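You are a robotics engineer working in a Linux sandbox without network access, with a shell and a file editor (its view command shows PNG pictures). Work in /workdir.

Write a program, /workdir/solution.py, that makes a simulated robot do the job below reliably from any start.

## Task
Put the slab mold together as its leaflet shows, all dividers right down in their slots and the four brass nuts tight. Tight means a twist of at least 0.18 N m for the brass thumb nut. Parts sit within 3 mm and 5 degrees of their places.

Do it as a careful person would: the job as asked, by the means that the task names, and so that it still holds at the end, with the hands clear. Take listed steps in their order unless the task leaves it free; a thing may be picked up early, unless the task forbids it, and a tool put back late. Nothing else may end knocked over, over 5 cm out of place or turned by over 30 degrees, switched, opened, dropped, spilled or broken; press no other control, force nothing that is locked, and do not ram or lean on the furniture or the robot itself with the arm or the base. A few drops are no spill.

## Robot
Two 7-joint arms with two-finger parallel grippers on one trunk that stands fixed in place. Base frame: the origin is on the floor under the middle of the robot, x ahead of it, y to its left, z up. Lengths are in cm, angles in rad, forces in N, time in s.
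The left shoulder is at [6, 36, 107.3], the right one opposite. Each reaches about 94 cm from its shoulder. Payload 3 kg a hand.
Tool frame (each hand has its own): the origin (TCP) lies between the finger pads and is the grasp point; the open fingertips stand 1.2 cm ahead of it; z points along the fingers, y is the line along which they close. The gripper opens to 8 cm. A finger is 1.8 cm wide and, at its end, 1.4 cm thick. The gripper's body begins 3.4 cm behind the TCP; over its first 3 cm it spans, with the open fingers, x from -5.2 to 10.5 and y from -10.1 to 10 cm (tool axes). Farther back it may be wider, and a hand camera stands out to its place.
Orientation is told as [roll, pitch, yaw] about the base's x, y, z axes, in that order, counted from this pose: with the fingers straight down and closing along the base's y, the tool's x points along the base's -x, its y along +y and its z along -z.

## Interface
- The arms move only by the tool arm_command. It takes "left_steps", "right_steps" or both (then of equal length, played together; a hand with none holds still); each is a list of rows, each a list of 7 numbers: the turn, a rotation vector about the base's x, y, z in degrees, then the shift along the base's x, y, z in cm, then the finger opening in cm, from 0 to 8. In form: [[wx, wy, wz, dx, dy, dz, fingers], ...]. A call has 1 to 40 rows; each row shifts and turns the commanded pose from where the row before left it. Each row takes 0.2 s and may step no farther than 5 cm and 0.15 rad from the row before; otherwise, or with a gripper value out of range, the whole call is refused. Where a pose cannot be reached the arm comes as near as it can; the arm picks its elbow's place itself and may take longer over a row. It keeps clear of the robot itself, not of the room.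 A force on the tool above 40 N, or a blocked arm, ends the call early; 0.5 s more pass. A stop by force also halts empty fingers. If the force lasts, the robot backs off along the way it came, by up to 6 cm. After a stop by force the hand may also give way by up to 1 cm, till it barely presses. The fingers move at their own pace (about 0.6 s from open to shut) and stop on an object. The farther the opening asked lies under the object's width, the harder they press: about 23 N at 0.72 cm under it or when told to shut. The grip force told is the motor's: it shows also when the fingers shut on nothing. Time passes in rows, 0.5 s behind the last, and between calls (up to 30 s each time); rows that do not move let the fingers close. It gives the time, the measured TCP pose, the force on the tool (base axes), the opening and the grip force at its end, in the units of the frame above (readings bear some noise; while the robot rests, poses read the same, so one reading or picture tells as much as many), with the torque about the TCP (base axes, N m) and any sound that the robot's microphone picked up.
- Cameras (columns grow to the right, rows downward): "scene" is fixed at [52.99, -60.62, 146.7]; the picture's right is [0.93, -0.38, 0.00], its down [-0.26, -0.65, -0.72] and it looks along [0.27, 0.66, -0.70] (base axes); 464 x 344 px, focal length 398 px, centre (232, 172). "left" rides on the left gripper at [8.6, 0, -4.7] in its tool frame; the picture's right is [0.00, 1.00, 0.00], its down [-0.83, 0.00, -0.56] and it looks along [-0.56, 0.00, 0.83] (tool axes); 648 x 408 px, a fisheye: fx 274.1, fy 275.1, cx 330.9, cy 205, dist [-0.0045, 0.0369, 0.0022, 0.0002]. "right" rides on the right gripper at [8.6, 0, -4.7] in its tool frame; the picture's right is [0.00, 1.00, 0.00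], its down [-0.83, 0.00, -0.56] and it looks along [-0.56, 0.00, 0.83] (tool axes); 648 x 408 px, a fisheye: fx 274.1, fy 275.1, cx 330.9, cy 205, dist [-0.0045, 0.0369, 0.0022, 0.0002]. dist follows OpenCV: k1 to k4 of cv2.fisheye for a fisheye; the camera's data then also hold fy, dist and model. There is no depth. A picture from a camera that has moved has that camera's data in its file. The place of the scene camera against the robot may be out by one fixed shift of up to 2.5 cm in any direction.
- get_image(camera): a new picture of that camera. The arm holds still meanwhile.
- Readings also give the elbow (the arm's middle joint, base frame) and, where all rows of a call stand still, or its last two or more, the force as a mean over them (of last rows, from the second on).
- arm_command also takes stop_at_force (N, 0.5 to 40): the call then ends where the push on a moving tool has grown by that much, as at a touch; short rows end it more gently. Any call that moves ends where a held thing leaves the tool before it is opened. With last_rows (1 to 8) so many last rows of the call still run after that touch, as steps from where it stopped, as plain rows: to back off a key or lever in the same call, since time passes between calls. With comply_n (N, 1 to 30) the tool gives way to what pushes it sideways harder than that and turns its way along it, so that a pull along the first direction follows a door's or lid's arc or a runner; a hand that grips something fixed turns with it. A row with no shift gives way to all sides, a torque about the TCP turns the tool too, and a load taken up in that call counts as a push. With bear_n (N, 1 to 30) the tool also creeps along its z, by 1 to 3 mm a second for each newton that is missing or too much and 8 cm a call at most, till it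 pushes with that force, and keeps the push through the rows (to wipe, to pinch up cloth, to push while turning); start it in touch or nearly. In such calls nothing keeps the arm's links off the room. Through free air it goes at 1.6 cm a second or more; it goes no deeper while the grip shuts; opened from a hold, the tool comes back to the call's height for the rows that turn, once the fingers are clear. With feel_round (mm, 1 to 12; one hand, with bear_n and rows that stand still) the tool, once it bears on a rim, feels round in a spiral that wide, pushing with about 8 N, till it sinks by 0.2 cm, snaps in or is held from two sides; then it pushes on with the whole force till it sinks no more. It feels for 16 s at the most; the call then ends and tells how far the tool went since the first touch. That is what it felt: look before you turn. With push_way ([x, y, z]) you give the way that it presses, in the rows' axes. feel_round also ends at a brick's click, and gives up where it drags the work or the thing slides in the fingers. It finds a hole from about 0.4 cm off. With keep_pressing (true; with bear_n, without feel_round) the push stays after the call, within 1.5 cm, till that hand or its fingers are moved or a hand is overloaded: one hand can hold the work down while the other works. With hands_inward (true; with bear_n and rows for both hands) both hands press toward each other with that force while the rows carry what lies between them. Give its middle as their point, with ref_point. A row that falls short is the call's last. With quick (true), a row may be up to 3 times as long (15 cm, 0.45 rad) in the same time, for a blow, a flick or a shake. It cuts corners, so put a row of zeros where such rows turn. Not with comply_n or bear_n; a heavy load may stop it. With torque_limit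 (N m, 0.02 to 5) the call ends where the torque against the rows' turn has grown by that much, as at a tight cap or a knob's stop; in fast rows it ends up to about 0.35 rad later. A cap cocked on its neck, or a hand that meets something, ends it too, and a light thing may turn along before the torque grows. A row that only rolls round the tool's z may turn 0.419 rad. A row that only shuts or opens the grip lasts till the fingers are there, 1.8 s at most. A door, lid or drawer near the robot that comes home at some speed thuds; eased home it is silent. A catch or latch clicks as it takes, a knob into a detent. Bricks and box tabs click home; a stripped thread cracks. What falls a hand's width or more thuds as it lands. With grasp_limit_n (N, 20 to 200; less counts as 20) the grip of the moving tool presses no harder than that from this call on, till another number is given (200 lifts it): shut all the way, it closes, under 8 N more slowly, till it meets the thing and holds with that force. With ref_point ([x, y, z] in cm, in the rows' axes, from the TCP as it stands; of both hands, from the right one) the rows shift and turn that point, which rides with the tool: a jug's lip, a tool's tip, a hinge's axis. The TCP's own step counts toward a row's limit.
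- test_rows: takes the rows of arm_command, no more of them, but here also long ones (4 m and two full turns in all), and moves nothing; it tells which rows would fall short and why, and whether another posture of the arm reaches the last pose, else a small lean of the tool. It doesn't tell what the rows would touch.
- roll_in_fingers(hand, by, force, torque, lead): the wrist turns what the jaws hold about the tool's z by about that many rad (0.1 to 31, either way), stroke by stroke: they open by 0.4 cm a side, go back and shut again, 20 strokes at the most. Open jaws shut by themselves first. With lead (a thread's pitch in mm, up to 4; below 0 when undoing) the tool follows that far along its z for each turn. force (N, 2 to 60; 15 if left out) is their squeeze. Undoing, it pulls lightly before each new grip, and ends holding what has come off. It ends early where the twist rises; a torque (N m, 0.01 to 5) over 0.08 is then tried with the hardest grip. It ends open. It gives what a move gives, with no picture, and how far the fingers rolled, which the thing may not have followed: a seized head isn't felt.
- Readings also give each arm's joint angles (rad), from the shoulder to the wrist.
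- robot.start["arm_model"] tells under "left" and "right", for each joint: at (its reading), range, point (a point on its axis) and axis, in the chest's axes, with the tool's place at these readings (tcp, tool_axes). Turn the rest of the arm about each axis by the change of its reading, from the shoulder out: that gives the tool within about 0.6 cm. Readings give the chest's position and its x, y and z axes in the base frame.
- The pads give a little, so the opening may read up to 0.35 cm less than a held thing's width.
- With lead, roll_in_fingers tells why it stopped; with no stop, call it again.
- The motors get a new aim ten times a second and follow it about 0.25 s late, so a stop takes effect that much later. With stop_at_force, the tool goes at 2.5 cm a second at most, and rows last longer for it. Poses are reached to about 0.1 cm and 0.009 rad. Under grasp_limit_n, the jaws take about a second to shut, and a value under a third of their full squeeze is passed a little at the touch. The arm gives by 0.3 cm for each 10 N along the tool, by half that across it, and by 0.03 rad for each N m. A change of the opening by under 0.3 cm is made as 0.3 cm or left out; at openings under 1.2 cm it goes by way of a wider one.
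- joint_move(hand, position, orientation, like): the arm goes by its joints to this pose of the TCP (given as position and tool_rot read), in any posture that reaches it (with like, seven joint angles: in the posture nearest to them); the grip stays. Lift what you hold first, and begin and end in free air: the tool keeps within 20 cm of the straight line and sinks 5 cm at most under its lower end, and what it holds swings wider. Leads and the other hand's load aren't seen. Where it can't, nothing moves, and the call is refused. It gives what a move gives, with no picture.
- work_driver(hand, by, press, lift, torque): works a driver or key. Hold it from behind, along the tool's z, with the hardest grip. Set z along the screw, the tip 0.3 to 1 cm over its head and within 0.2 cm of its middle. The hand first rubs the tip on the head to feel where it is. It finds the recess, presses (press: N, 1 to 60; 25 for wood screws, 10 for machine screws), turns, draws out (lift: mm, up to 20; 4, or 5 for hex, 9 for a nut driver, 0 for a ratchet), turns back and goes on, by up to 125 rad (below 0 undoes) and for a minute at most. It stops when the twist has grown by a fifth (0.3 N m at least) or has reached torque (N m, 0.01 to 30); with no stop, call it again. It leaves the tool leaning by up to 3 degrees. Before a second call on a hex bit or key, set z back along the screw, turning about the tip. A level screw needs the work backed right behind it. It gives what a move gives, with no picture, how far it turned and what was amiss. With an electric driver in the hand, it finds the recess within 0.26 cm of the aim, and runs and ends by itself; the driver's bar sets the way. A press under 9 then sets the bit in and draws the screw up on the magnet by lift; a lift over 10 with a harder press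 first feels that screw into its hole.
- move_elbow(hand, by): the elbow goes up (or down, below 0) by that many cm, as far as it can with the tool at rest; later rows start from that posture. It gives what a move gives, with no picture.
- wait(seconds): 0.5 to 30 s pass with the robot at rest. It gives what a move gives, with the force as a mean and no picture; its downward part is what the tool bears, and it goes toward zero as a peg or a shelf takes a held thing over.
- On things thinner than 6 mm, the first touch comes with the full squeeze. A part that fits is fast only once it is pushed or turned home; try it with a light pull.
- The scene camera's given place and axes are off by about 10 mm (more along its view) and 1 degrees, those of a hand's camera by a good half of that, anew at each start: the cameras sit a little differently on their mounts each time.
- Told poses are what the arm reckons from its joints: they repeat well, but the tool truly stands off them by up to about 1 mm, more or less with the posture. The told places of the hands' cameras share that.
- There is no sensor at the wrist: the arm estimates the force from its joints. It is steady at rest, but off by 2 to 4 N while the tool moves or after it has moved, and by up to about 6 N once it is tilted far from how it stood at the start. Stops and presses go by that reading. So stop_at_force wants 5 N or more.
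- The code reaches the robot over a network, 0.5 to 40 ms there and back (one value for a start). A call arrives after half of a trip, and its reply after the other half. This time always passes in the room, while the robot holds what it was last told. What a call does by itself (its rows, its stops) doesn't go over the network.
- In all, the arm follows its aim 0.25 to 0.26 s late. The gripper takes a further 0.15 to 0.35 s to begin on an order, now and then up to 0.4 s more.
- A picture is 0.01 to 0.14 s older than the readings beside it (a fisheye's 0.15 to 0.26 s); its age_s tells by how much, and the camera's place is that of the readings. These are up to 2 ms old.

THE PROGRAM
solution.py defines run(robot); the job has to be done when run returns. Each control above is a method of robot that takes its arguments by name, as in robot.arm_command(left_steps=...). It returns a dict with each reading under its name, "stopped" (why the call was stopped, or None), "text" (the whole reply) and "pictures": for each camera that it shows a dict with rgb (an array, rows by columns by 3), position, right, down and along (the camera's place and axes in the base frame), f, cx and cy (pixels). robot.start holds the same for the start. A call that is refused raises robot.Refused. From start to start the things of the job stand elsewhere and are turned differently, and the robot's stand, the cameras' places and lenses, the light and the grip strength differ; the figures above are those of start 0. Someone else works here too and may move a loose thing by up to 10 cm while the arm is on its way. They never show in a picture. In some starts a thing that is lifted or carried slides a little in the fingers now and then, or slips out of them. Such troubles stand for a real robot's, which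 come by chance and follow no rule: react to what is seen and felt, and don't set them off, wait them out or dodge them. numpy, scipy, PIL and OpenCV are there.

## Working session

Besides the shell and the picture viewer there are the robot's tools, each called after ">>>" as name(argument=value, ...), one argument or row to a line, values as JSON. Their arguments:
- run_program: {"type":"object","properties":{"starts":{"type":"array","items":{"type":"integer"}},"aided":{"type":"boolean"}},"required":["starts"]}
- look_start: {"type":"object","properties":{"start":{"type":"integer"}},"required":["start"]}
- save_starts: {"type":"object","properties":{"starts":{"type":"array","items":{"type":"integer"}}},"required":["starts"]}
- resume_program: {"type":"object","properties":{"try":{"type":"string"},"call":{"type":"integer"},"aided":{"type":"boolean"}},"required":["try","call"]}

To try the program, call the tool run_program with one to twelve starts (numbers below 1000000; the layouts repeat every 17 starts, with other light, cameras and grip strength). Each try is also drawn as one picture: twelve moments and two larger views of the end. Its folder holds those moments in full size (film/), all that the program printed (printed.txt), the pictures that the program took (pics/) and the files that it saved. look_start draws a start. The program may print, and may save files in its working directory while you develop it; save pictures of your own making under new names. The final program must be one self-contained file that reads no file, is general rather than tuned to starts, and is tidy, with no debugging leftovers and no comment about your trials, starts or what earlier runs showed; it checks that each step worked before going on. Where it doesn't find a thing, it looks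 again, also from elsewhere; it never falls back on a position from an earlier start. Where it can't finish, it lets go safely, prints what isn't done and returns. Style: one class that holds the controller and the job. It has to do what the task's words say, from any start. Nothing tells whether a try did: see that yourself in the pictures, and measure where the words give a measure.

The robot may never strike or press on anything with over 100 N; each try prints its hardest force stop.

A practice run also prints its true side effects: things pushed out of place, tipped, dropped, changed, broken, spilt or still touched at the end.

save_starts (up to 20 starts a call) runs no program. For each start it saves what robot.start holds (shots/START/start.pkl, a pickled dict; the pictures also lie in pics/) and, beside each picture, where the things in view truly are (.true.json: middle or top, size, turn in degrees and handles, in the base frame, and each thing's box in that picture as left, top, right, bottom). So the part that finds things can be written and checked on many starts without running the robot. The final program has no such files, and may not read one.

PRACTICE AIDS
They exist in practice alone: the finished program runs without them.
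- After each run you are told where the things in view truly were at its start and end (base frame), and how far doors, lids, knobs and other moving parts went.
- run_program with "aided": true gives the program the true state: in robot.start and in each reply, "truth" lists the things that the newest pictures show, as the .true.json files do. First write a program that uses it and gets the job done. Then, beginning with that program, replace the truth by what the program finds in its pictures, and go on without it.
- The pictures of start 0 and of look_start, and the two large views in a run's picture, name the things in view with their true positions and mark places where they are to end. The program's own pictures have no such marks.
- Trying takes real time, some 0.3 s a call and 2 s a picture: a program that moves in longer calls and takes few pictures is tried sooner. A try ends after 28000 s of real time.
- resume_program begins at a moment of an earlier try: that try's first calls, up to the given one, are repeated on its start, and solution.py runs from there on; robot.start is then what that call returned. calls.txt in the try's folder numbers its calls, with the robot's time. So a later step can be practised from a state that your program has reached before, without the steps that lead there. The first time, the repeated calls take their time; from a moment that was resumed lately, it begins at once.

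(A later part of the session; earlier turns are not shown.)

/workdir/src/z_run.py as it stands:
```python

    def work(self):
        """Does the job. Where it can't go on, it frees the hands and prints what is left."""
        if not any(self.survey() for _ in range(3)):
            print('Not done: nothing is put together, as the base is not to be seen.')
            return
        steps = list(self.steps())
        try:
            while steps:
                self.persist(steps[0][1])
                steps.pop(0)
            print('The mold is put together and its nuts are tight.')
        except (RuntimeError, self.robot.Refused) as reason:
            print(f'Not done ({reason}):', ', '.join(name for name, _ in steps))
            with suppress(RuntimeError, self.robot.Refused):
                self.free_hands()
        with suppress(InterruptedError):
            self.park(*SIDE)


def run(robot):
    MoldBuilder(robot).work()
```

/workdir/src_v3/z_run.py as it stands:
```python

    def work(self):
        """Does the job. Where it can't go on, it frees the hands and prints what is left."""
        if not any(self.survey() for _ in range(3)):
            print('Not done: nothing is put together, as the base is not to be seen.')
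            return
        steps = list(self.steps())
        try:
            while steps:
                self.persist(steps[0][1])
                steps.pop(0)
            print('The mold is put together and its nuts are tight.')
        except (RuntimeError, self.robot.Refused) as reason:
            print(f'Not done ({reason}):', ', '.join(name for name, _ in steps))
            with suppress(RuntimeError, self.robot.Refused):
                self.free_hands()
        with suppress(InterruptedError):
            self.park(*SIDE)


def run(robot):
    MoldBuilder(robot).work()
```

```bash
cd /workdir && cat src/c_find.py; cat dev/t_stuck.py; cat dev/t_plan.py; cat dev/build.py
```

```text
    # ------------------------------------------------------------------ finding things

    def render(self, views):
        """Notes for each picture which material the known things and the grippers put at each pixel, and how far."""
        for view in views:
            camera, (width, height) = self.camera(view), view.lens.size
            pixels = np.mgrid[:height:2, :width:2][::-1].transpose(1, 2, 0) + .5
            scene, rays = self.scene(view, self.things), rays_of(view.lens, pixels).reshape(-1, 3) @ camera[:3, :3].T
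            depth, met, _, _ = cast(camera[:3, 3], rays, scene, self.table - 1)
            materials = np.uint8([shape.material for shape, _ in scene] + [TABLE])[met]
            view.known, view.depth = (chart.reshape(pixels.shape[:2]).repeat(2, 0).repeat(2, 1)
                                      for chart in (materials, np.float32(depth)))

    def evidence(self, views, material, heights, cell, area=AREA):
        """Points over the table, with how much they show a material that nothing explains, and how well they show."""
        axes = np.arange(*area[:2], cell), np.arange(*area[2:], cell), self.table + np.array(heights)
        points = np.stack(np.meshgrid(*axes, indexing='ij'), -1)
        total, count = np.zeros(points.shape[:3]), np.zeros(points.shape[:3])
        for view in views:
            camera, alike = self.camera(view), (YELLOW, BRASS) if material in (YELLOW, BRASS) else (material,)
            explained = view.known != TABLE if material == ANY else np.isin(view.known, (*alike, HAND))
            explained = cv2.dilate(np.uint8(explained), np.ones((7, 7), np.uint8)) > 0
            distance = norm(points - camera[:3, 3], axis=-1)
            steep = (camera[2, 3] - points[..., 2]) / distance
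            used = steep > .45
            pixels = project(view.lens, apply(inv(camera), points[used]))
            column, row = pixels.clip(0, view.lens.size - 1).round().astype(int).T
            shown = in_picture(view.lens, pixels) & ~explained[row, column] & (distance[used] < view.depth[row, column])
            total[used] += steep[used] ** 4 * shown * view.classes[material][row, column] / 255
            count[used] += steep[used] ** 4 * shown
        return Record(points=points, share=total / (count + .03), count=count, vote=(2 * total - count) / (count + 1e-6))

    @staticmethod
    def footprints(chart, cell, length, width, rim):
        """The places (score, x, y, yaw) at which a rectangle stands out from its rim in a map, the best first."""
        half = int((np.hypot(length, width) / 2 + rim) / cell) + 2
        x, y = np.mgrid[-half:half + 1, -half:half + 1] * cell
        best, best_yaw = np.full(chart.shape, -1.), np.zeros(chart.shape)
        for yaw in np.arange(0, np.pi, .04 if length > width else 4):
            along, across = x * np.cos(yaw) + y * np.sin(yaw), y * np.cos(yaw) - x * np.sin(yaw)
            beyond = np.maximum(abs(along) - length / 2, abs(across) - width / 2)
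            inside, around = ramp(beyond, cell / 2, -cell / 2), (beyond > cell) & (beyond < rim + cell)
            ends = around & (abs(along) > length / 2) & (abs(across) < max(width / 2, cell))
            kernel = inside / inside.sum() - .6 * around / around.sum() - .15 * ends / ends.sum()
            score = cv2.filter2D(chart, -1, kernel, borderType=cv2.BORDER_CONSTANT)
            best_yaw[score > best], best = yaw, np.maximum(score, best)
        peaks = np.argwhere((best == ndimage.maximum_filter(best, int(2.5 / cell))) & (best > .25))
        return sorted(((best[i, j], AREA[0] + i * cell, AREA[2] + j * cell, best_yaw[i, j]) for i, j in peaks),
                      reverse=True)

    def nearest_views(self, views, frame, count=6):
        def cost(view):
            return norm((self.camera(view) - frame)[:3, 3]) + 100 * (not self.visible(view, frame[None, :3, 3])[1][0])
        return sorted(views, key=cost)[:count]

    def coloured(self, views, thing):
        """The share of a thing's faces that show its colour."""
        others, low, high = [other for other in self.things if other is not thing], *thing.shape.bounds
        points = np.array(list(product(*[np.linspace(a, b, int((b - a) / .5) + 3)[1:-1] for a, b in zip(low, high)])))
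        points = points[box_distance(points, thing.shape.boxes) < -.1] if len(thing.shape.boxes) else points
        shares = [1] * 3
        for view in views:
            pixels, seen = self.visible(view, apply(self.where(thing, view), points), others)
            column, row = pixels[seen].round().astype(int).T
            shares.extend(view.classes[thing.shape.material][row, column] / 255)
        return np.mean(shares)

    def overlaps(self, thing):
        """Whether the thing reaches well into the base or into a part that is already known."""
        points = apply(self.where(thing), thing.shape.bounds.mean(0) * (1, 1, .6) + np.outer(
            np.linspace(-.4, .4, 9), (np.ptp(thing.shape.bounds[:, 0]), 0, 0)))
        return any((box_distance(apply(inv(self.where(other)), points), other.shape.boxes if other.kind != 'nut'
                                 else other.shape.bounds[None]) < .1).mean() > .3
                   for other in self.things if other.kind != 'holder')

    def missing(self):
        return [kind for kind, count in COUNT.items() if sum(thing.kind == kind for thing in self.things) < count]

    def base_places(self, views, material):
        """The poses at which something of the base's size stands, the likeliest first."""
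        self.render(views)
        chart = self.evidence(views, material, [PLATE], .5).share[..., 0]
        return [level(x, y, self.table, yaw) for _, x, y, yaw in self.footprints(chart, .5, 26, 17.2, 2)]

    def calibrate(self, views):
        """Fits the base, the table's height and both cameras' mounts to the pictures; tells whether they match."""
        base = self.base
        views = [view for view in views if norm(self.camera(view)[:2, 3] - base.link.frame[:2, 3]) < 26]
        for mount in self.mount.values():
            mount.frame, mount.spread = mount.belief, (.6, .6, 1.5, .01, .01, .01)
        for height, searches in ((.01, (20, 14, 9)), (.5, (8, 5, 3, 2, 2))):
            base.link.spread = (1, 1, height, .001, .001, .1)
            self.fit(views, [base], searches)
        for mount in self.mount.values():
            mount.spread = None
        if base.match > .55:
            self.table = base.link.frame[2, 3]
            base.link = link(level(*base.link.frame[:3, 3], heading(base.link.frame)), BASE_SPREAD)
        return base.match > .55

    def find_mold(self, views):
        """Measures the base with the parts in it, seeking it anew if it has been moved."""
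        mold, known, before = [self.base] + self.fitted(), self.things, self.where(self.base)
        if self.measure(self.nearest_views(views, self.where(self.base)), mold):
            return
        self.things = []
        places, self.things = self.base_places(views, ANY), known
        for frame in places[:4]:
            turn = np.pi * (frame[:2, 0] @ before[:2, 0] < 0)
            self.rest(self.base, None, frame @ pose(turn=(0, 0, turn)), BASE_SPREAD)
            if self.measure(self.nearest_views(views, self.where(self.base)), mold, reach=1):
                return
        self.rest(self.base, None, before, BASE_SPREAD)

    def best_fit(self, guesses, views):
        """Fits rival guesses for one thing to the nearest pictures and gives the one that they bear out best."""
        views = self.nearest_views(views, self.where(guesses[0]))
        for guess in guesses:
            self.fit(views, [guess], (8, 5, 3, 2))
        best = max(guesses, key=lambda guess: guess.support)
        best.colour = self.coloured(views, best)
        return best

    def confirm(self, views, things):
        """Fits things once more, and forgets those that the pictures don't bear out."""
        for thing in things:
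            self.best_fit([thing], views)
        self.forget(*(thing for thing in things
                      if thing.match < (.4 if thing.kind in ('nut', 'holder') else .6)
                      or thing.colour < (.4 if thing.kind == 'holder' else .6)))

    def find_parts(self, views):
        """Adds the missing parts that these pictures show standing on the table or in the holder."""
        added = []
        for kind in self.missing():
            self.render(views)
            length, width, height = np.ptp(self.shapes[kind].bounds, axis=0)
            foot, top = HOLDER_FLOOR * (kind in DIVIDERS), min(height, WALL)
            chart = self.evidence(views, self.shapes[kind].material, foot + top * np.array([.5, .9]), .25).share.mean(2)
            size, fitted = (2.3, 2.3) if kind == 'nut' else (length, width), []
            for _, x, y, yaw in self.footprints(chart, .25, *size, 1.)[:25 if kind == 'nut' else 6]:
                guesses = [self.thing(kind, level(x, y, self.table + foot, yaw + turn))
                           for turn in (0, np.pi)[:1 + (kind in WALLS)]]
                if not self.overlaps(guesses[0]):
                    fitted.append(self.best_fit(guesses, views))
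            for part in sorted(fitted, key=lambda part: -part.match * part.colour):
                if kind in self.missing() and part.match > .25 and part.colour > .4 and not self.overlaps(part):
                    self.things.append(part)
                    added.append(part)
        self.find_holder(views, [part for part in added if part.kind in DIVIDERS])
        self.confirm(views, added)

    def find_holder(self, views, dividers):
        """The holder lies under the dividers that stand; it is tried with each of its slots at the first of them."""
        if dividers and not self.loose('holder'):
            under = level(*dividers[0].link.frame[:2, 3], self.table, heading(dividers[0].link.frame))
            guesses = [self.thing('holder', under @ pose((0, (k - 2.5) * HOLDER_PITCH, 0))) for k in range(6)]
            holder = self.best_fit(guesses, views)
            if holder.colour > .4:
                self.things.append(holder)

    def patches(self, views, kind):
        """The places where most of a kind's colour shows unexplained; the ones clear of the scenery come first."""
        self.render(views)
        seen = self.evidence(views, self.shapes[kind].material, np.arange(.2, 10, .7), .7)
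        chart = (ramp(seen.share, .5, .9) * ramp(seen.count, 0, .5)).max(2)
        chart = ndimage.gaussian_filter(chart, np.ptp(self.shapes[kind].bounds[:, 0]) / 5 + .5)
        places = []
        for i, j in np.argwhere((chart == ndimage.maximum_filter(chart, 7)) & (chart > .04)):
            place = seen.points[i, j, 0]
            apart = norm(self.scenery[:, :2] - place[:2], axis=1).min(initial=9) > 1.5
            places.append((-chart[i, j] * (1 if apart else .1) * (1 if place[0] < 98 else .1), place))
        return [place for _, place in sorted(places, key=itemgetter(0))]

    def outline_pose(self, views, shape, place):
        """The pose near a place at which a shape covers most of its colour and least else; a swarm seeks it."""
        views, size, middle = self.nearest_views(views, pose(place), 9), np.ptp(shape.bounds, axis=0), shape.bounds.mean(0)
        self.render(views)
        area, cell = np.add.outer(place[:2], (.65 * size[0] + 3) * np.array([-1, 1])).ravel(), .15 + size[0] / 150
        seen = [self.evidence([view], shape.material, np.arange(-.1, 13, cell), cell, area) for view in views]
        grid, votes = seen[0].points, np.stack([np.float32(one.vote) for one in seen], -1)
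        votes[:, :, 0] = votes[:, :, -1] = votes[:, [0, -1]] = votes[[0, -1]] = -1
        sights = np.array([self.camera(view)[:3, 3] - place for view in views])
        sights /= norm(sights, axis=1, keepdims=True)
        random, odds = self.random, np.exp(1.5 * np.float64(votes.sum(-1)).ravel())
        points = random.choice(shape.skin, 150) - middle
        centres = random.choice(grid.reshape(-1, 3), 3000, p=odds / odds.sum())
        turns = Rotation.from_quat(random.normal(size=(len(centres), 4)))
        for scale in np.geomspace(1, .04, 40):
            spots = points @ turns.as_matrix().transpose(0, 2, 1) + centres[:, None] - grid[0, 0, 0]
            cells = (spots / cell).round().astype(int).clip(0, np.array(grid.shape[:3]) - 1)
            score = (votes[tuple(cells.T)].mean(0) * (abs(sights @ turns.as_matrix()) @ (1 / size))).sum(1)
            best = np.argsort(-score)[:len(centres) // 4].repeat(4)
            noise = scale * random.normal(size=(len(best), 6)) * (np.arange(len(best)) % 4 > 0)[:, None]
            centres = centres[best] + .8 * noise[:, :3]
            turns = turns[best] * Rotation.from_rotvec(noise[:, 3:] * (.7, 3 / size[0], 3 / size[0]))
        return pose(centres[0], turns[0].as_rotvec()) @ pose(-middle)

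    def find_stray(self, views, kind, place):
        """Adds a part that lies anyhow near a place, trying it every way round; tells whether there is one."""
        shape, nut = self.shapes[kind], kind == 'nut'
        middle = pose((0, 0, min(WALL, shape.bounds[1, 2]) / 2))
        turns = [(k * np.pi / 2, 0, 0) for k in range(0, 4, 1 + (kind in DIVIDERS))] + [(0, 1.57, 0), (0, -1.57, 0)] * nut
        changes = ([middle @ pose(turn=turn) @ inv(middle) for turn in turns],
                   [pose((x, 0, 0)) for x in np.arange(-3, 4) * shape.bounds[1, 0] / 14])
        for _ in range(2):
            frame = self.outline_pose(views, shape, place)
            for rivals in changes:
                part = self.best_fit([self.thing(kind, frame @ change, ANYHOW) for change in rivals], views)
                frame = self.where(part)
            if part.match > .4 and part.colour > .6 and not self.overlaps(part):
                if kind in WALLS and frame[2, 2] < 0:
                    frame = frame @ pose((0, 0, WALL), (0, np.pi, 0))
                spot = (inv(self.where(self.base)) @ frame @ middle)[:2, 3]
                self.rest(part, self.base if (abs(spot) < self.base.shape.bounds[1, :2]).all() else None, frame, ASTRAY)
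                self.things.append(part)
                return True
        return False

    def map_table(self, views):
        """Notes the outline of the table's top, and the outside of everything else that stands on it as points."""
        self.render(views)
        if self.ground is None:
            seen = self.evidence(views, LIT, [0], 1.)
            lit = (seen.share > .5) & (seen.points[..., 0] < 92)
            patches = ndimage.label(ndimage.binary_opening(lit[..., 0]))[0]
            top = np.bincount(patches.ravel())[patches] * (patches > 0) > 60
            self.ground = cv2.convexHull(np.float32(seen.points[top][:, 0, :2]))
        seen = self.evidence(views, ANY, (.7, 1.7, 2.7, 3.7, 4.7, 6, 8, 11, 14), 1.)
        filled = np.logical_and.accumulate(seen.share > .75, axis=2)
        self.clutter = seen.points[filled & ~ndimage.binary_erosion(filled)]

    def margin(self, thing, frame):
        """How far inside the table's edge a thing at this pose stands."""
        corners = apply(frame, list(product(*thing.shape.bounds.T)))
        return min(cv2.pointPolygonTest(self.ground, corner[:2].tolist(), True) for corner in corners)
"""plans for the stuck states of earlier runs: t_stuck.py RUN_startS[:call]"""
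import sys,os; sys.path.insert(0,'/workdir/dev')
from off import *
import builtins, __main__
def state(a):
    run,_,call=a.partition(':')
    f=f'/workdir/runs/{run}/cks{call}.pkl' if call else max(glob.glob(f'/workdir/runs/{run}/cks*.pkl'),key=lambda f:int(f.split('cks')[1][:-4]))
    class U(pickle.Unpickler):
        def find_class(s,mod,n): return super().find_class('sol' if mod in('solution','__main__') else mod,n)
    m=MoldBuilder.__new__(MoldBuilder); m.work_place=None; m.__dict__.update(U(open(f,'rb')).load()); m.shapes=mold_shapes()
    for t in m.things: t.shape=m.shapes[t.kind]
    return m
class Stop(Exception): pass
def fm(a): return '[' + ' '.join('%.1f' % x for x in np.ravel(a)) + ']'
if __name__=='__main__':
  for a in sys.argv[1:]:
    m=state(a); name,step=list(m.steps())[m._step]; out=[]; t0=time.time()
    def show(part): T=m.where(part); return '%s@%s h%.0f r%.0f'%(part.kind,fm(apply(T,(0,0,2 if part.kind!='nut' else .7))),np.degrees(heading(T)),np.degrees(np.arctan2(*T[2,1:3])))
    def pick(p):
        g=p.grasp; out.append('PICK %s %s c%.0f o%.0f l%.0f q%d%s -> %s h%.0f'%(show(p.part),p.hand,p.cost,g.pose[0,3],g.lean*57.3,g.quarter,' HANDOVER'*bool(p.handover),fm(p.goal[:3,3]),np.degrees(heading(p.goal)))); return True
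    def drag(p):
        out.append('DRAG %s %s c%.0f at %s lean%.0f way %s'%(show(p.part),p.hand,p.cost,fm(p.frame[:3,3]),57.3*p.frame[2,0],fm(p.way[:2])))
        h=m.where(p.part); L=posture(p.part.shape,quarter_of(h[2])); m.rest(p.part,None,level(*((h@inv(L))[:2,3]+p.way[:2]),m.table,heading(h))@L,ASTRAY)
    m.pick=pick; m.drag=drag; m.view_slot=lambda *a:[]; m.measure_mold=lambda v:0; m.put_in=lambda *a:0; m.finish=lambda *a:out.append('IN')
    m.set_down=lambda part,goal:m.rest(part,m.base if goal[2,3]>m.table+1.5 else None,goal,ASTRAY)
    def appr(p): raise Stop
    m.approach=appr
    try:
        for _ in range(6):
            if step(): break
    except InterruptedError as e: out.append('FAIL '+str(e))
    except Stop: out.append('SLIDE')
    print(a,name,'%.0fs'%(time.time()-t0),*out,sep='\n   ',flush=True)
import sys; sys.path.insert(0,'/workdir/dev')
from off import *
def world(L):
    m=MoldBuilder.__new__(MoldBuilder); m.__dict__.update(pickle.load(open(f'/workdir/dev/W{L}.pkl','rb'))); m.shapes=mold_shapes()
    for t in m.things: t.shape=m.shapes[t.kind]
    return m
def desc(p):
    g=p.grasp
    return '%s%s%.0f'%(p.part.kind[0],p.hand[0].upper(),p.cost)+''.join('_%s%.0f'%(n,v) for n,v in (('o',g.pose[0,3]),('l',g.lean*57.3),('s',g.turn[2]*57.3),('r',g.turn[0]*57.3*(abs(g.turn[0])>.15)),('q',g.quarter)) if abs(v)>.6)+'H'*(p.handover is not None)
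if __name__=='__main__':
  for s in map(int,sys.argv[1:]):
    m=world(s); out=[]; t0=time.time()
    def pick(p):
        out.append(desc(p)); m.p=p; part=p.part; m.aim[p.hand]=m.overhead(p.hand,p.frame)
        part.origin=m.where(part); part.carrier,part.width,part.grasp,part.link=p.hand,m.span(part,p.grasp.pose),link(inv(p.grasp.pose)),link(np.eye(4))
        m.tool_pose=lambda h:m.aim[h]
        if norm((m.spare_place(part)-part.origin)[:2,3])<1e-6: out[-1]+='[NOSPARE]'
        return True
    def set_down(part,goal):
        c=m.base if goal[2,3]>m.table+1 else None; m.rest(part,c,goal,ON_TABLE); out[-1]+='>B' if c else '>(%.0f,%.0f)'%tuple(goal[:2,3])
    def put_in(part,slot): m.rest(part,m.base,m.where(m.base)@slot,IN_MOLD); part.slot=slot
    m.pick=pick; m.set_down=set_down; m.put_in=put_in
    def nosearch(*a): raise RuntimeError('search')
    m.search=nosearch
    sb=m.slide_base
    def slide(goal,within):
        def appr(p): out.append('DRAG'+desc(p)+'>(%.1f,%.1f)'%tuple(goal[:2,3])); m.base.link.frame=goal; return False
        m.approach=appr; return sb(goal,within)
    m.slide_base=slide
    for name,step in list(m.steps()):
        try: m.persist(step)
        except RuntimeError as e: out.append('FAIL '+str(e)); break
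    print(s,' '.join(out),'%.0fs'%(time.time()-t0),flush=True)
"""build.py [key=value ...]: solution.py = src + dev tail; 'final' builds the clean program"""
import sys,glob,os
src=''.join(open(f).read() for f in sorted(glob.glob('/workdir/src/[a-y]_*.py')))
open('/workdir/dev/sol.py','w').write(src)
if sys.argv[1:]==['final']: out=src+open('/workdir/src/z_run.py').read()
else:
    cfg={}
    for a in sys.argv[1:]:
        k,v=a.split('='); cfg[k]=int(v) if v.lstrip('-').isdigit() else v
    if 'resume' in cfg:
        r,k=cfg['resume'].split(':'); cfg['resume']=f'/workdir/runs/{r}/ck{k}.pkl'
        import pickle; print('resume try',r,'call',pickle.load(open(cfg['resume'],'rb'))['_call'])
    extra=open(cfg['extra']).read() if 'extra' in cfg else ''
    out=src+open('/workdir/dev/tail.py').read().replace('#CFG#',repr(cfg)).replace('#EXTRA#',extra)
compile(out,'solution.py','exec'); open('/workdir/solution.py','w').write(out)
```

```bash
cd /workdir && cat dev/tail.py; cat dev/lg2.sh; cat dev/ins.py | head -40
```

```text
# ---- development tail (never part of the final program)
import pickle, time, traceback, os
CFG = #CFG#
np.set_printoptions(precision=2, suppress=True, linewidth=200)
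LOG = open('log.txt', 'w')
START = int(os.getcwd().split('start')[-1]) if 'start' in os.getcwd() else 0
RNG = np.random.default_rng(START + 1000 * CFG.get('seed', 0))
class Proxy:
    def __init__(s, r): s.r, s.start, s.n, s.t, s.pic = r, r.start, 0, 0, 0; s.Refused = r.Refused; s.truth = []; s.seen = []; s.drop = None
    def __getattr__(s, name):
        def call(**k):
            if name == 'arm_command' and s.drop and s.drop[0] + '_steps' in k and len(k) == 1 + ('stop_at_force' in k and k['stop_at_force'] == 20):
                hand, left, width = s.drop; rows = [list(r) for r in k[hand + '_steps']]
                if left >= len(rows) or not np.any(np.array(rows)[:, :6]): s.drop[1] = max(0, left - len(rows))
                else:
                    s.drop = None; rows = (rows + [[0] * 7] * 3)[:min(left + 3, 40)]
                    for r in rows[left:]: r[6] = max(1.3, width + .8)
                    call(**{hand + '_steps': rows}); r = dict(call(**{hand + '_steps': [[0] * 7] * 6})); r['stopped'] = 'dev drop'
                    log('DEVDROP at', r[hand + '_position']); return r
            s.n += 1
            try: r = getattr(s.r, name)(**k)
            except s.Refused as e: log('REFUSED', name, e); raise
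            s.t = r.get('time', s.t)
            if name == 'get_image':
                s.pic = s.n; t = r.get('truth') or []; s.truth = t if isinstance(t, list) else sum(t.values(), [])
                s.seen = [o for o in s.seen if not any(o['name'] == t['name'] and norm(np.subtract(o['centre'], t['centre'])) < .25 for t in s.truth)] + s.truth
            if name == 'roll_in_fingers': log('  rolled', r[k['hand'] + '_position'], r[k['hand'] + '_ft_force'], r['text'][r['text'].find('fingers rolled'):][16:40].replace('\n', ' '))
            if 'push_way' in k: log('  dragged to', [r[h + '_position'] for h in SIDE if h + '_steps' in k], [r[h + '_ft_force'] for h in SIDE if h + '_steps' in k])
            if r.get('stopped') and 'as much as was asked' not in r['stopped'] and "force's line" not in r['stopped'][:60]: log('STOP', name, r['stopped'][:170])
            extra = [l for l in r.get('text', '').split('\n') if name != 'get_image' and l.strip() and not l.startswith(('left_', 'right_', 'chest', 'time:')) and 'joints allow' not in l and not l.startswith(('fingers rolled', 'strokes')) and 'stops so far' not in l and not l.startswith('truth') and not (r.get('stopped') and r['stopped'] in l)]
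            if extra: log('TEXT', ' | '.join(extra)[:400])
            return r
        return call
PX = None
def log(*a):
    LOG.write('%d %.0fs %s\n' % (PX.n, PX.t, ' '.join(str(x) for x in a))); LOG.flush()
def print(*a): log('PRINT', *a)
def tw(T): return (twist(T) * [1, 1, 1, 57.3, 57.3, 57.3]).round(2)
def wrap(name, show=None, before=None):
    f = getattr(MoldBuilder, name)
    def g(self, *a, **k):
        if before: before(self, *a, **k)
        r = f(self, *a, **k)
        try: show and show(self, r, *a, **k)
        except Exception as e: log('logfail', name, repr(e))
        return r
    setattr(MoldBuilder, name, g)
def s_fit(m, ms, views, things, searches=None): m._ms = ms
def fm(a): return '[' + ' '.join('%.2f' % x for x in np.ravel(a)) + ']'
TN = {'long': 'long mold', 'short': 'short mold', 'blue': 'long div', 'yellow': 'cross div', 'nut': 'nut', 'base': 'mold base', 'holder': 'holder'}
def tilt(m, p): return np.degrees(np.arccos(np.clip(m.where(p)[2, 2], -1, 1)))
def terr(m, p, truth=None):
    c = apply(m.where(p), p.shape.bounds.mean(0)); ts = [t for t in truth or PX.truth if TN[p.kind] in t['name']]
    if not ts: return ''
    t = min(ts, key=lambda t: norm(c - t['centre']))
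    return ' E%s y%.1f t%s/%.0f' % (fm(c - t['centre']), t['yaw'] if p.kind == 'nut' else (np.degrees(heading(m.where(p))) - t['yaw'] + 90) % 180 - 90, t['tilt'], tilt(m, p))
def draw(m, views):
    if not CFG.get('draw', 1): return
    os.makedirs('fit', exist_ok=True)
    for v in views:
        im = cv2.resize(np.uint8(v.image.clip(0, 255)), None, fx=2, fy=2, interpolation=cv2.INTER_CUBIC)
        for e in m._ms:
            if e.view is v:
                for u, x, w in zip(e.found - e.across * e.miss[:, None], e.miss, e.weight):
                    cv2.circle(im, tuple(int(c) for c in (u + .5) * 2), 1, (0, 0, 255) if w < .2 else (0, 255, 0) if abs(x) < 1 else (255, 0, 0), -1)
        cv2.imwrite('fit/%d_%s.jpg' % (v._n, v.hand), im[:, :, ::-1])
def s_measure(m, r, views, parts, *a, **k):
    p = parts[0]
    rel = tw(p.link.frame if not isinstance(p.carrier, str) else inv(p.link.belief) @ p.link.frame)
    out = '%s[%s] m%.2f n%d %s' % (p.kind, p.carrier if isinstance(p.carrier, str) else 'T' if p.carrier is None else 'B', p.match, p.shown, fm(rel))
    log('  measure', r, out + terr(m, p), *['%s%.0f/%d!' % (t.kind[0], 100 * t.match, t.shown) for t in parts[1:] if not t.matches and t.shown > 15])
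    draw(m, views)
def desc(p):
    g = p.grasp
    return '%s %s cost %.1f open %.1f' % (p.part.kind, p.hand, p.cost, p.opening) + ''.join(' %s%.0f' % (n, v) for n, v in (('off', g.pose[0, 3]), ('lean', g.lean * 57.3), ('skew', g.turn[2] * 57.3), ('slant', g.turn[0] * 57.3), ('roll', p.frame[2, 1] * 57.3), ('q', g.quarter)) if abs(v) > .6) + ' HANDOVER' * (p.handover is not None) + ' at ' + fm(p.frame[:3, 3])
def dump_views(m, views, rest, name):
    os.makedirs('dump', exist_ok=True)
    d = {k: v for k, v in m.__dict__.items() if k not in ('robot', '_ms', 'reading', 'shapes')}
    d['reading'] = {k: v for k, v in m.reading.items() if k != 'pictures'}; d['_truth'] = PX.truth; d['_seen'] = PX.seen
    vs = [Record(**{**v.__dict__, 'image': cv2.imencode('.png', np.uint8((v.image / v._bal).round()))[1], 'classes': None, 'known': None, 'depth': None}) for v in views]
    class Pk(pickle.Pickler):
        def persistent_id(s, o): return next((k for k, sh in m.shapes.items() if o is sh), None)
    with open('dump/%04d%s.pkl' % (PX.n, name), 'wb') as fh: Pk(fh).dump((d, vs, *rest))
def s_search(m, r):
    out = []
    for kind in TN:
        ts = [t for t in PX.seen if TN[kind] in t['name']]; ps = [p for p in m.things if p.kind == kind]
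        cs = [apply(m.where(p), p.shape.bounds.mean(0)) for p in ps]
        out += ['UNSEEN %s %s t%s' % (kind, fm(t['centre']), t['tilt']) for t in ts if not any(norm(c - t['centre']) < .5 for c in cs)]
        out += ['GHOST %s %s' % (kind, fm(c)) for c in cs if ts and not any(norm(c - t['centre']) < .5 for t in ts)]
    log('SEARCH done; missing', m.missing(), *out); m._call = PX.n; dump(m, 'cks%d.pkl' % PX.n)
def s_stray(m, r, views, kind, place):
    p = m.things[-1]
    log('STRAY', r, kind, fm(place[:2]), *(['m%.2f c%.2f' % (p.match, p.colour), 'B' if p.carrier else 'T', fm(apply(m.where(p), p.shape.bounds.mean(0))), terr(m, p, PX.seen)] if r else []))
    if r: draw(m, views[-5:])
def s_shut(m, r, part, hand, grasp):
    if r and CFG.get('drops') and PX.drops < CFG.get('maxdrops', 5) and abs(grasp[2, 1]) < .5 and part.kind in CFG.get('kinds', 'long,short,blue,yellow,nut').split('/')[START % len(CFG.get('kinds', '').split('/'))] and RNG.random() < CFG['drops'] / 100:
        PX.drop = [hand, int(RNG.choice([RNG.integers(4, 12), RNG.integers(12, 16), RNG.integers(16, 22)], p=[.3, .45, .25])), part.width]; PX.drops += 1
def b_search(m): PX.seen = []; PX.drop = None
wrap('fit', s_fit); wrap('measure', s_measure, lambda m, views, things, *a, **k: CFG.get('dump') and dump_views(m, views, (things, (a, k)), ''))
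wrap('approach', lambda m, r, plan: r or log('REPLAN'), lambda m, plan: log('approach', desc(plan)))
wrap('look', lambda m, r, *a: r.__dict__.update(_n=PX.pic, _bal=m.balance[r.hand]))
wrap('line_up', lambda m, r, part, frame: log('  lined up', r, fm(m.miss(part, frame))))
wrap('lower', lambda m, r, part, frame: log('  lowered', r, fm(m.miss(part, frame)), 'h %.2f' % (frame[2, 3] - m.table - PLATE), 'F', m.reading[part.carrier + '_ft_force']))
wrap('grip', lambda m, r, hand, opening: log('grip', hand, '%.1f' % opening, r, m.reading[hand + '_gripper_force'], 'z %.2f' % (m.reading[hand + '_position'][2] - m.table)))
wrap('follow', lambda m, r, hand, poses, *a, **k: r or (k.get('stop_at_force', 20) != 20 and m.reading['stopped']) or log('NOT ARRIVED', hand, fm(poses[-1][:3, 3]), fm(tw(inv(poses[-1]) @ m.tool_pose(hand))), m.reading[hand + '_joint angles'], m.reading[hand + '_ft_force']))
wrap('take_stock', lambda m, r, v: log('found', 'missing', m.missing(), 'table %.2f' % m.table, ' '.join('%s(%.0f,%.0f)%.0f' % (t.kind[0], *m.where(t)[:2, 3], 100 * t.match) for t in m.things if t.slot is None)))
wrap('wiggle', lambda m, r, part, seat, size: log('  wiggled', size, fm(m.miss(part, seat)), 'F', m.reading[part.carrier + '_ft_force']))
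wrap('insert', lambda m, r, part, seat, attempt: log('INSERT', part.kind, r, attempt, fm(m.miss(part, seat))))
wrap('start_nut', lambda m, r, part, seat, attempt: log('INSERT', part.kind, r, attempt, fm(m.miss(part, seat).mean(0))))
wrap('press_home', lambda m, r, hand, part, seat: log('PRESS', part.kind, r, '%.2f' % (lowest(m.tool_pose(hand), gripper_boxes(m.opening[hand])).min() - seat[2, 3] - part.shape.bounds[1, 2]), 'F', m.reading[hand + '_ft_force']))
wrap('steady', lambda m, r, part, view: r or log('UNSTEADY', part.kind, m.reading[part.carrier + '_grip_width']))
wrap('regrip', None, lambda m, part: log('REGRIP')); wrap('hand_over', lambda m, r, plan: log('HANDED OVER'), lambda m, plan: log('HANDOVER'))
wrap('set_down', None, lambda m, part, frame: log('set down', part.kind, fm(frame[:3, 3])))
wrap('shut_on', s_shut); wrap('put_in', lambda m, r, *a: setattr(PX, 'drop', None)); wrap('let_go', lambda m, r, *a: setattr(PX, 'drop', None))
wrap('line_up', None, lambda m, *a: setattr(PX, 'drop', None))
wrap('search', s_search, b_search)
wrap('drag', None, lambda m, p: log('DRAG', p.part.kind, p.hand, 'cost %.1f' % p.cost, 'at', fm(p.frame[:3, 3]), 'lean %.0f' % (57.3 * p.frame[2, 0]), 'way', fm(p.way)))
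wrap('turned_round', lambda m, r, part, view: r and log('TURNED ROUND', part.kind, part.support))
wrap('tighten', lambda m, r, hand, slot: log('TIGHT', r))
wrap('find_stray', s_stray, lambda m, views, kind, place: dump_views(m, views, (kind, place), 's'))
wrap('find_mold', None, lambda m, views: dump_views(m, views, (None, None), 'a'))
#EXTRA#
def dump(m, name):
    d = {k: v for k, v in m.__dict__.items() if k not in ('robot', 'reading', 'view', '_ms')}
    pickle.dump(d, open(name, 'wb'))
def run(robot):
    import builtins
    global PX
    PX = Proxy(robot); PX.drops = 0; t0 = time.time(); first = 0; name = 'survey'
    try:
        if CFG.get('resume'):
            m = MoldBuilder.__new__(MoldBuilder); m.__dict__.update(pickle.load(open(CFG['resume'], 'rb')))
            m.robot, m.reading, first, PX.n = PX, robot.start, m._step, m._call
            m.shapes = mold_shapes()
            for t in m.things: t.shape = m.shapes[t.kind]
        else:
            m = MoldBuilder(PX); assert any(m.survey() for _ in range(3))
        for k, (name, step) in enumerate(m.steps()):
            if k < first: continue
            m._step, m._call = k, PX.n; dump(m, 'ck%d.pkl' % k); log('=== STEP', k, name)
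            if k == CFG.get('stop') or time.time() - t0 > CFG.get('real', 1e9): break
            m.persist(step)
        else: name = 'ALL DONE'; m.park(*SIDE)
        if CFG.get('then'): globals()[CFG['then']](m)
    except Exception as e:
        log('FAILED', traceback.format_exc()[-700:]); name += ' ' + repr(e)
    log('end', name); builtins.print(name, 'real %.0f' % (time.time() - t0))
#!/bin/bash
# lg2.sh RUN_startS [from-call] [to-call]: very compact log
awk -v f=${2:-0} -v t=${3:-999999} '$1>=f && $1<=t' /workdir/runs/$1/log.txt | grep -v "measure True\|found missing \[\]\|lined up True\|lowered\|rolled\|heard\| grip \|PRESS [a-z]* True\|INSERT [a-z]* True\|SEARCH done; missing \[\]$\|wiggled\|slipped out\|HANDOVER$" | cut -d' ' -f1,3- | cut -c1-${W:-150}
import sys,re,glob
for f in sorted(sum((glob.glob(f'/workdir/runs/{r}*/log.txt') for r in sys.argv[1:]),[])):
    out=[];cur=[]
    for l in open(f):
        w=l.split()
        if 'lined up' in l: cur=[]
        if 'lowered False' in l or 'wiggled' in l:
            v=[float(x) for x in re.search(r'\[(.*?)\]',l).group(1).split()]
            cur.append(('w' if 'wiggled' in l else '%.1f'%((v[2]+v[5])/2)))
        if ' INSERT ' in l and w[3]!='nut':
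            c=[x for x in cur if x=='w' or float(x)>.7]
            out.append(w[3][0]+('('+''.join(c)+')' if c else '')+('' if w[4]=='True' else 'X')); cur=[]
    print(f.split('/')[-2],' '.join(out)[:230])
```

```bash
cd /workdir && python dev/build.py && cp -r src src_v4
```

```text
(no output)
```

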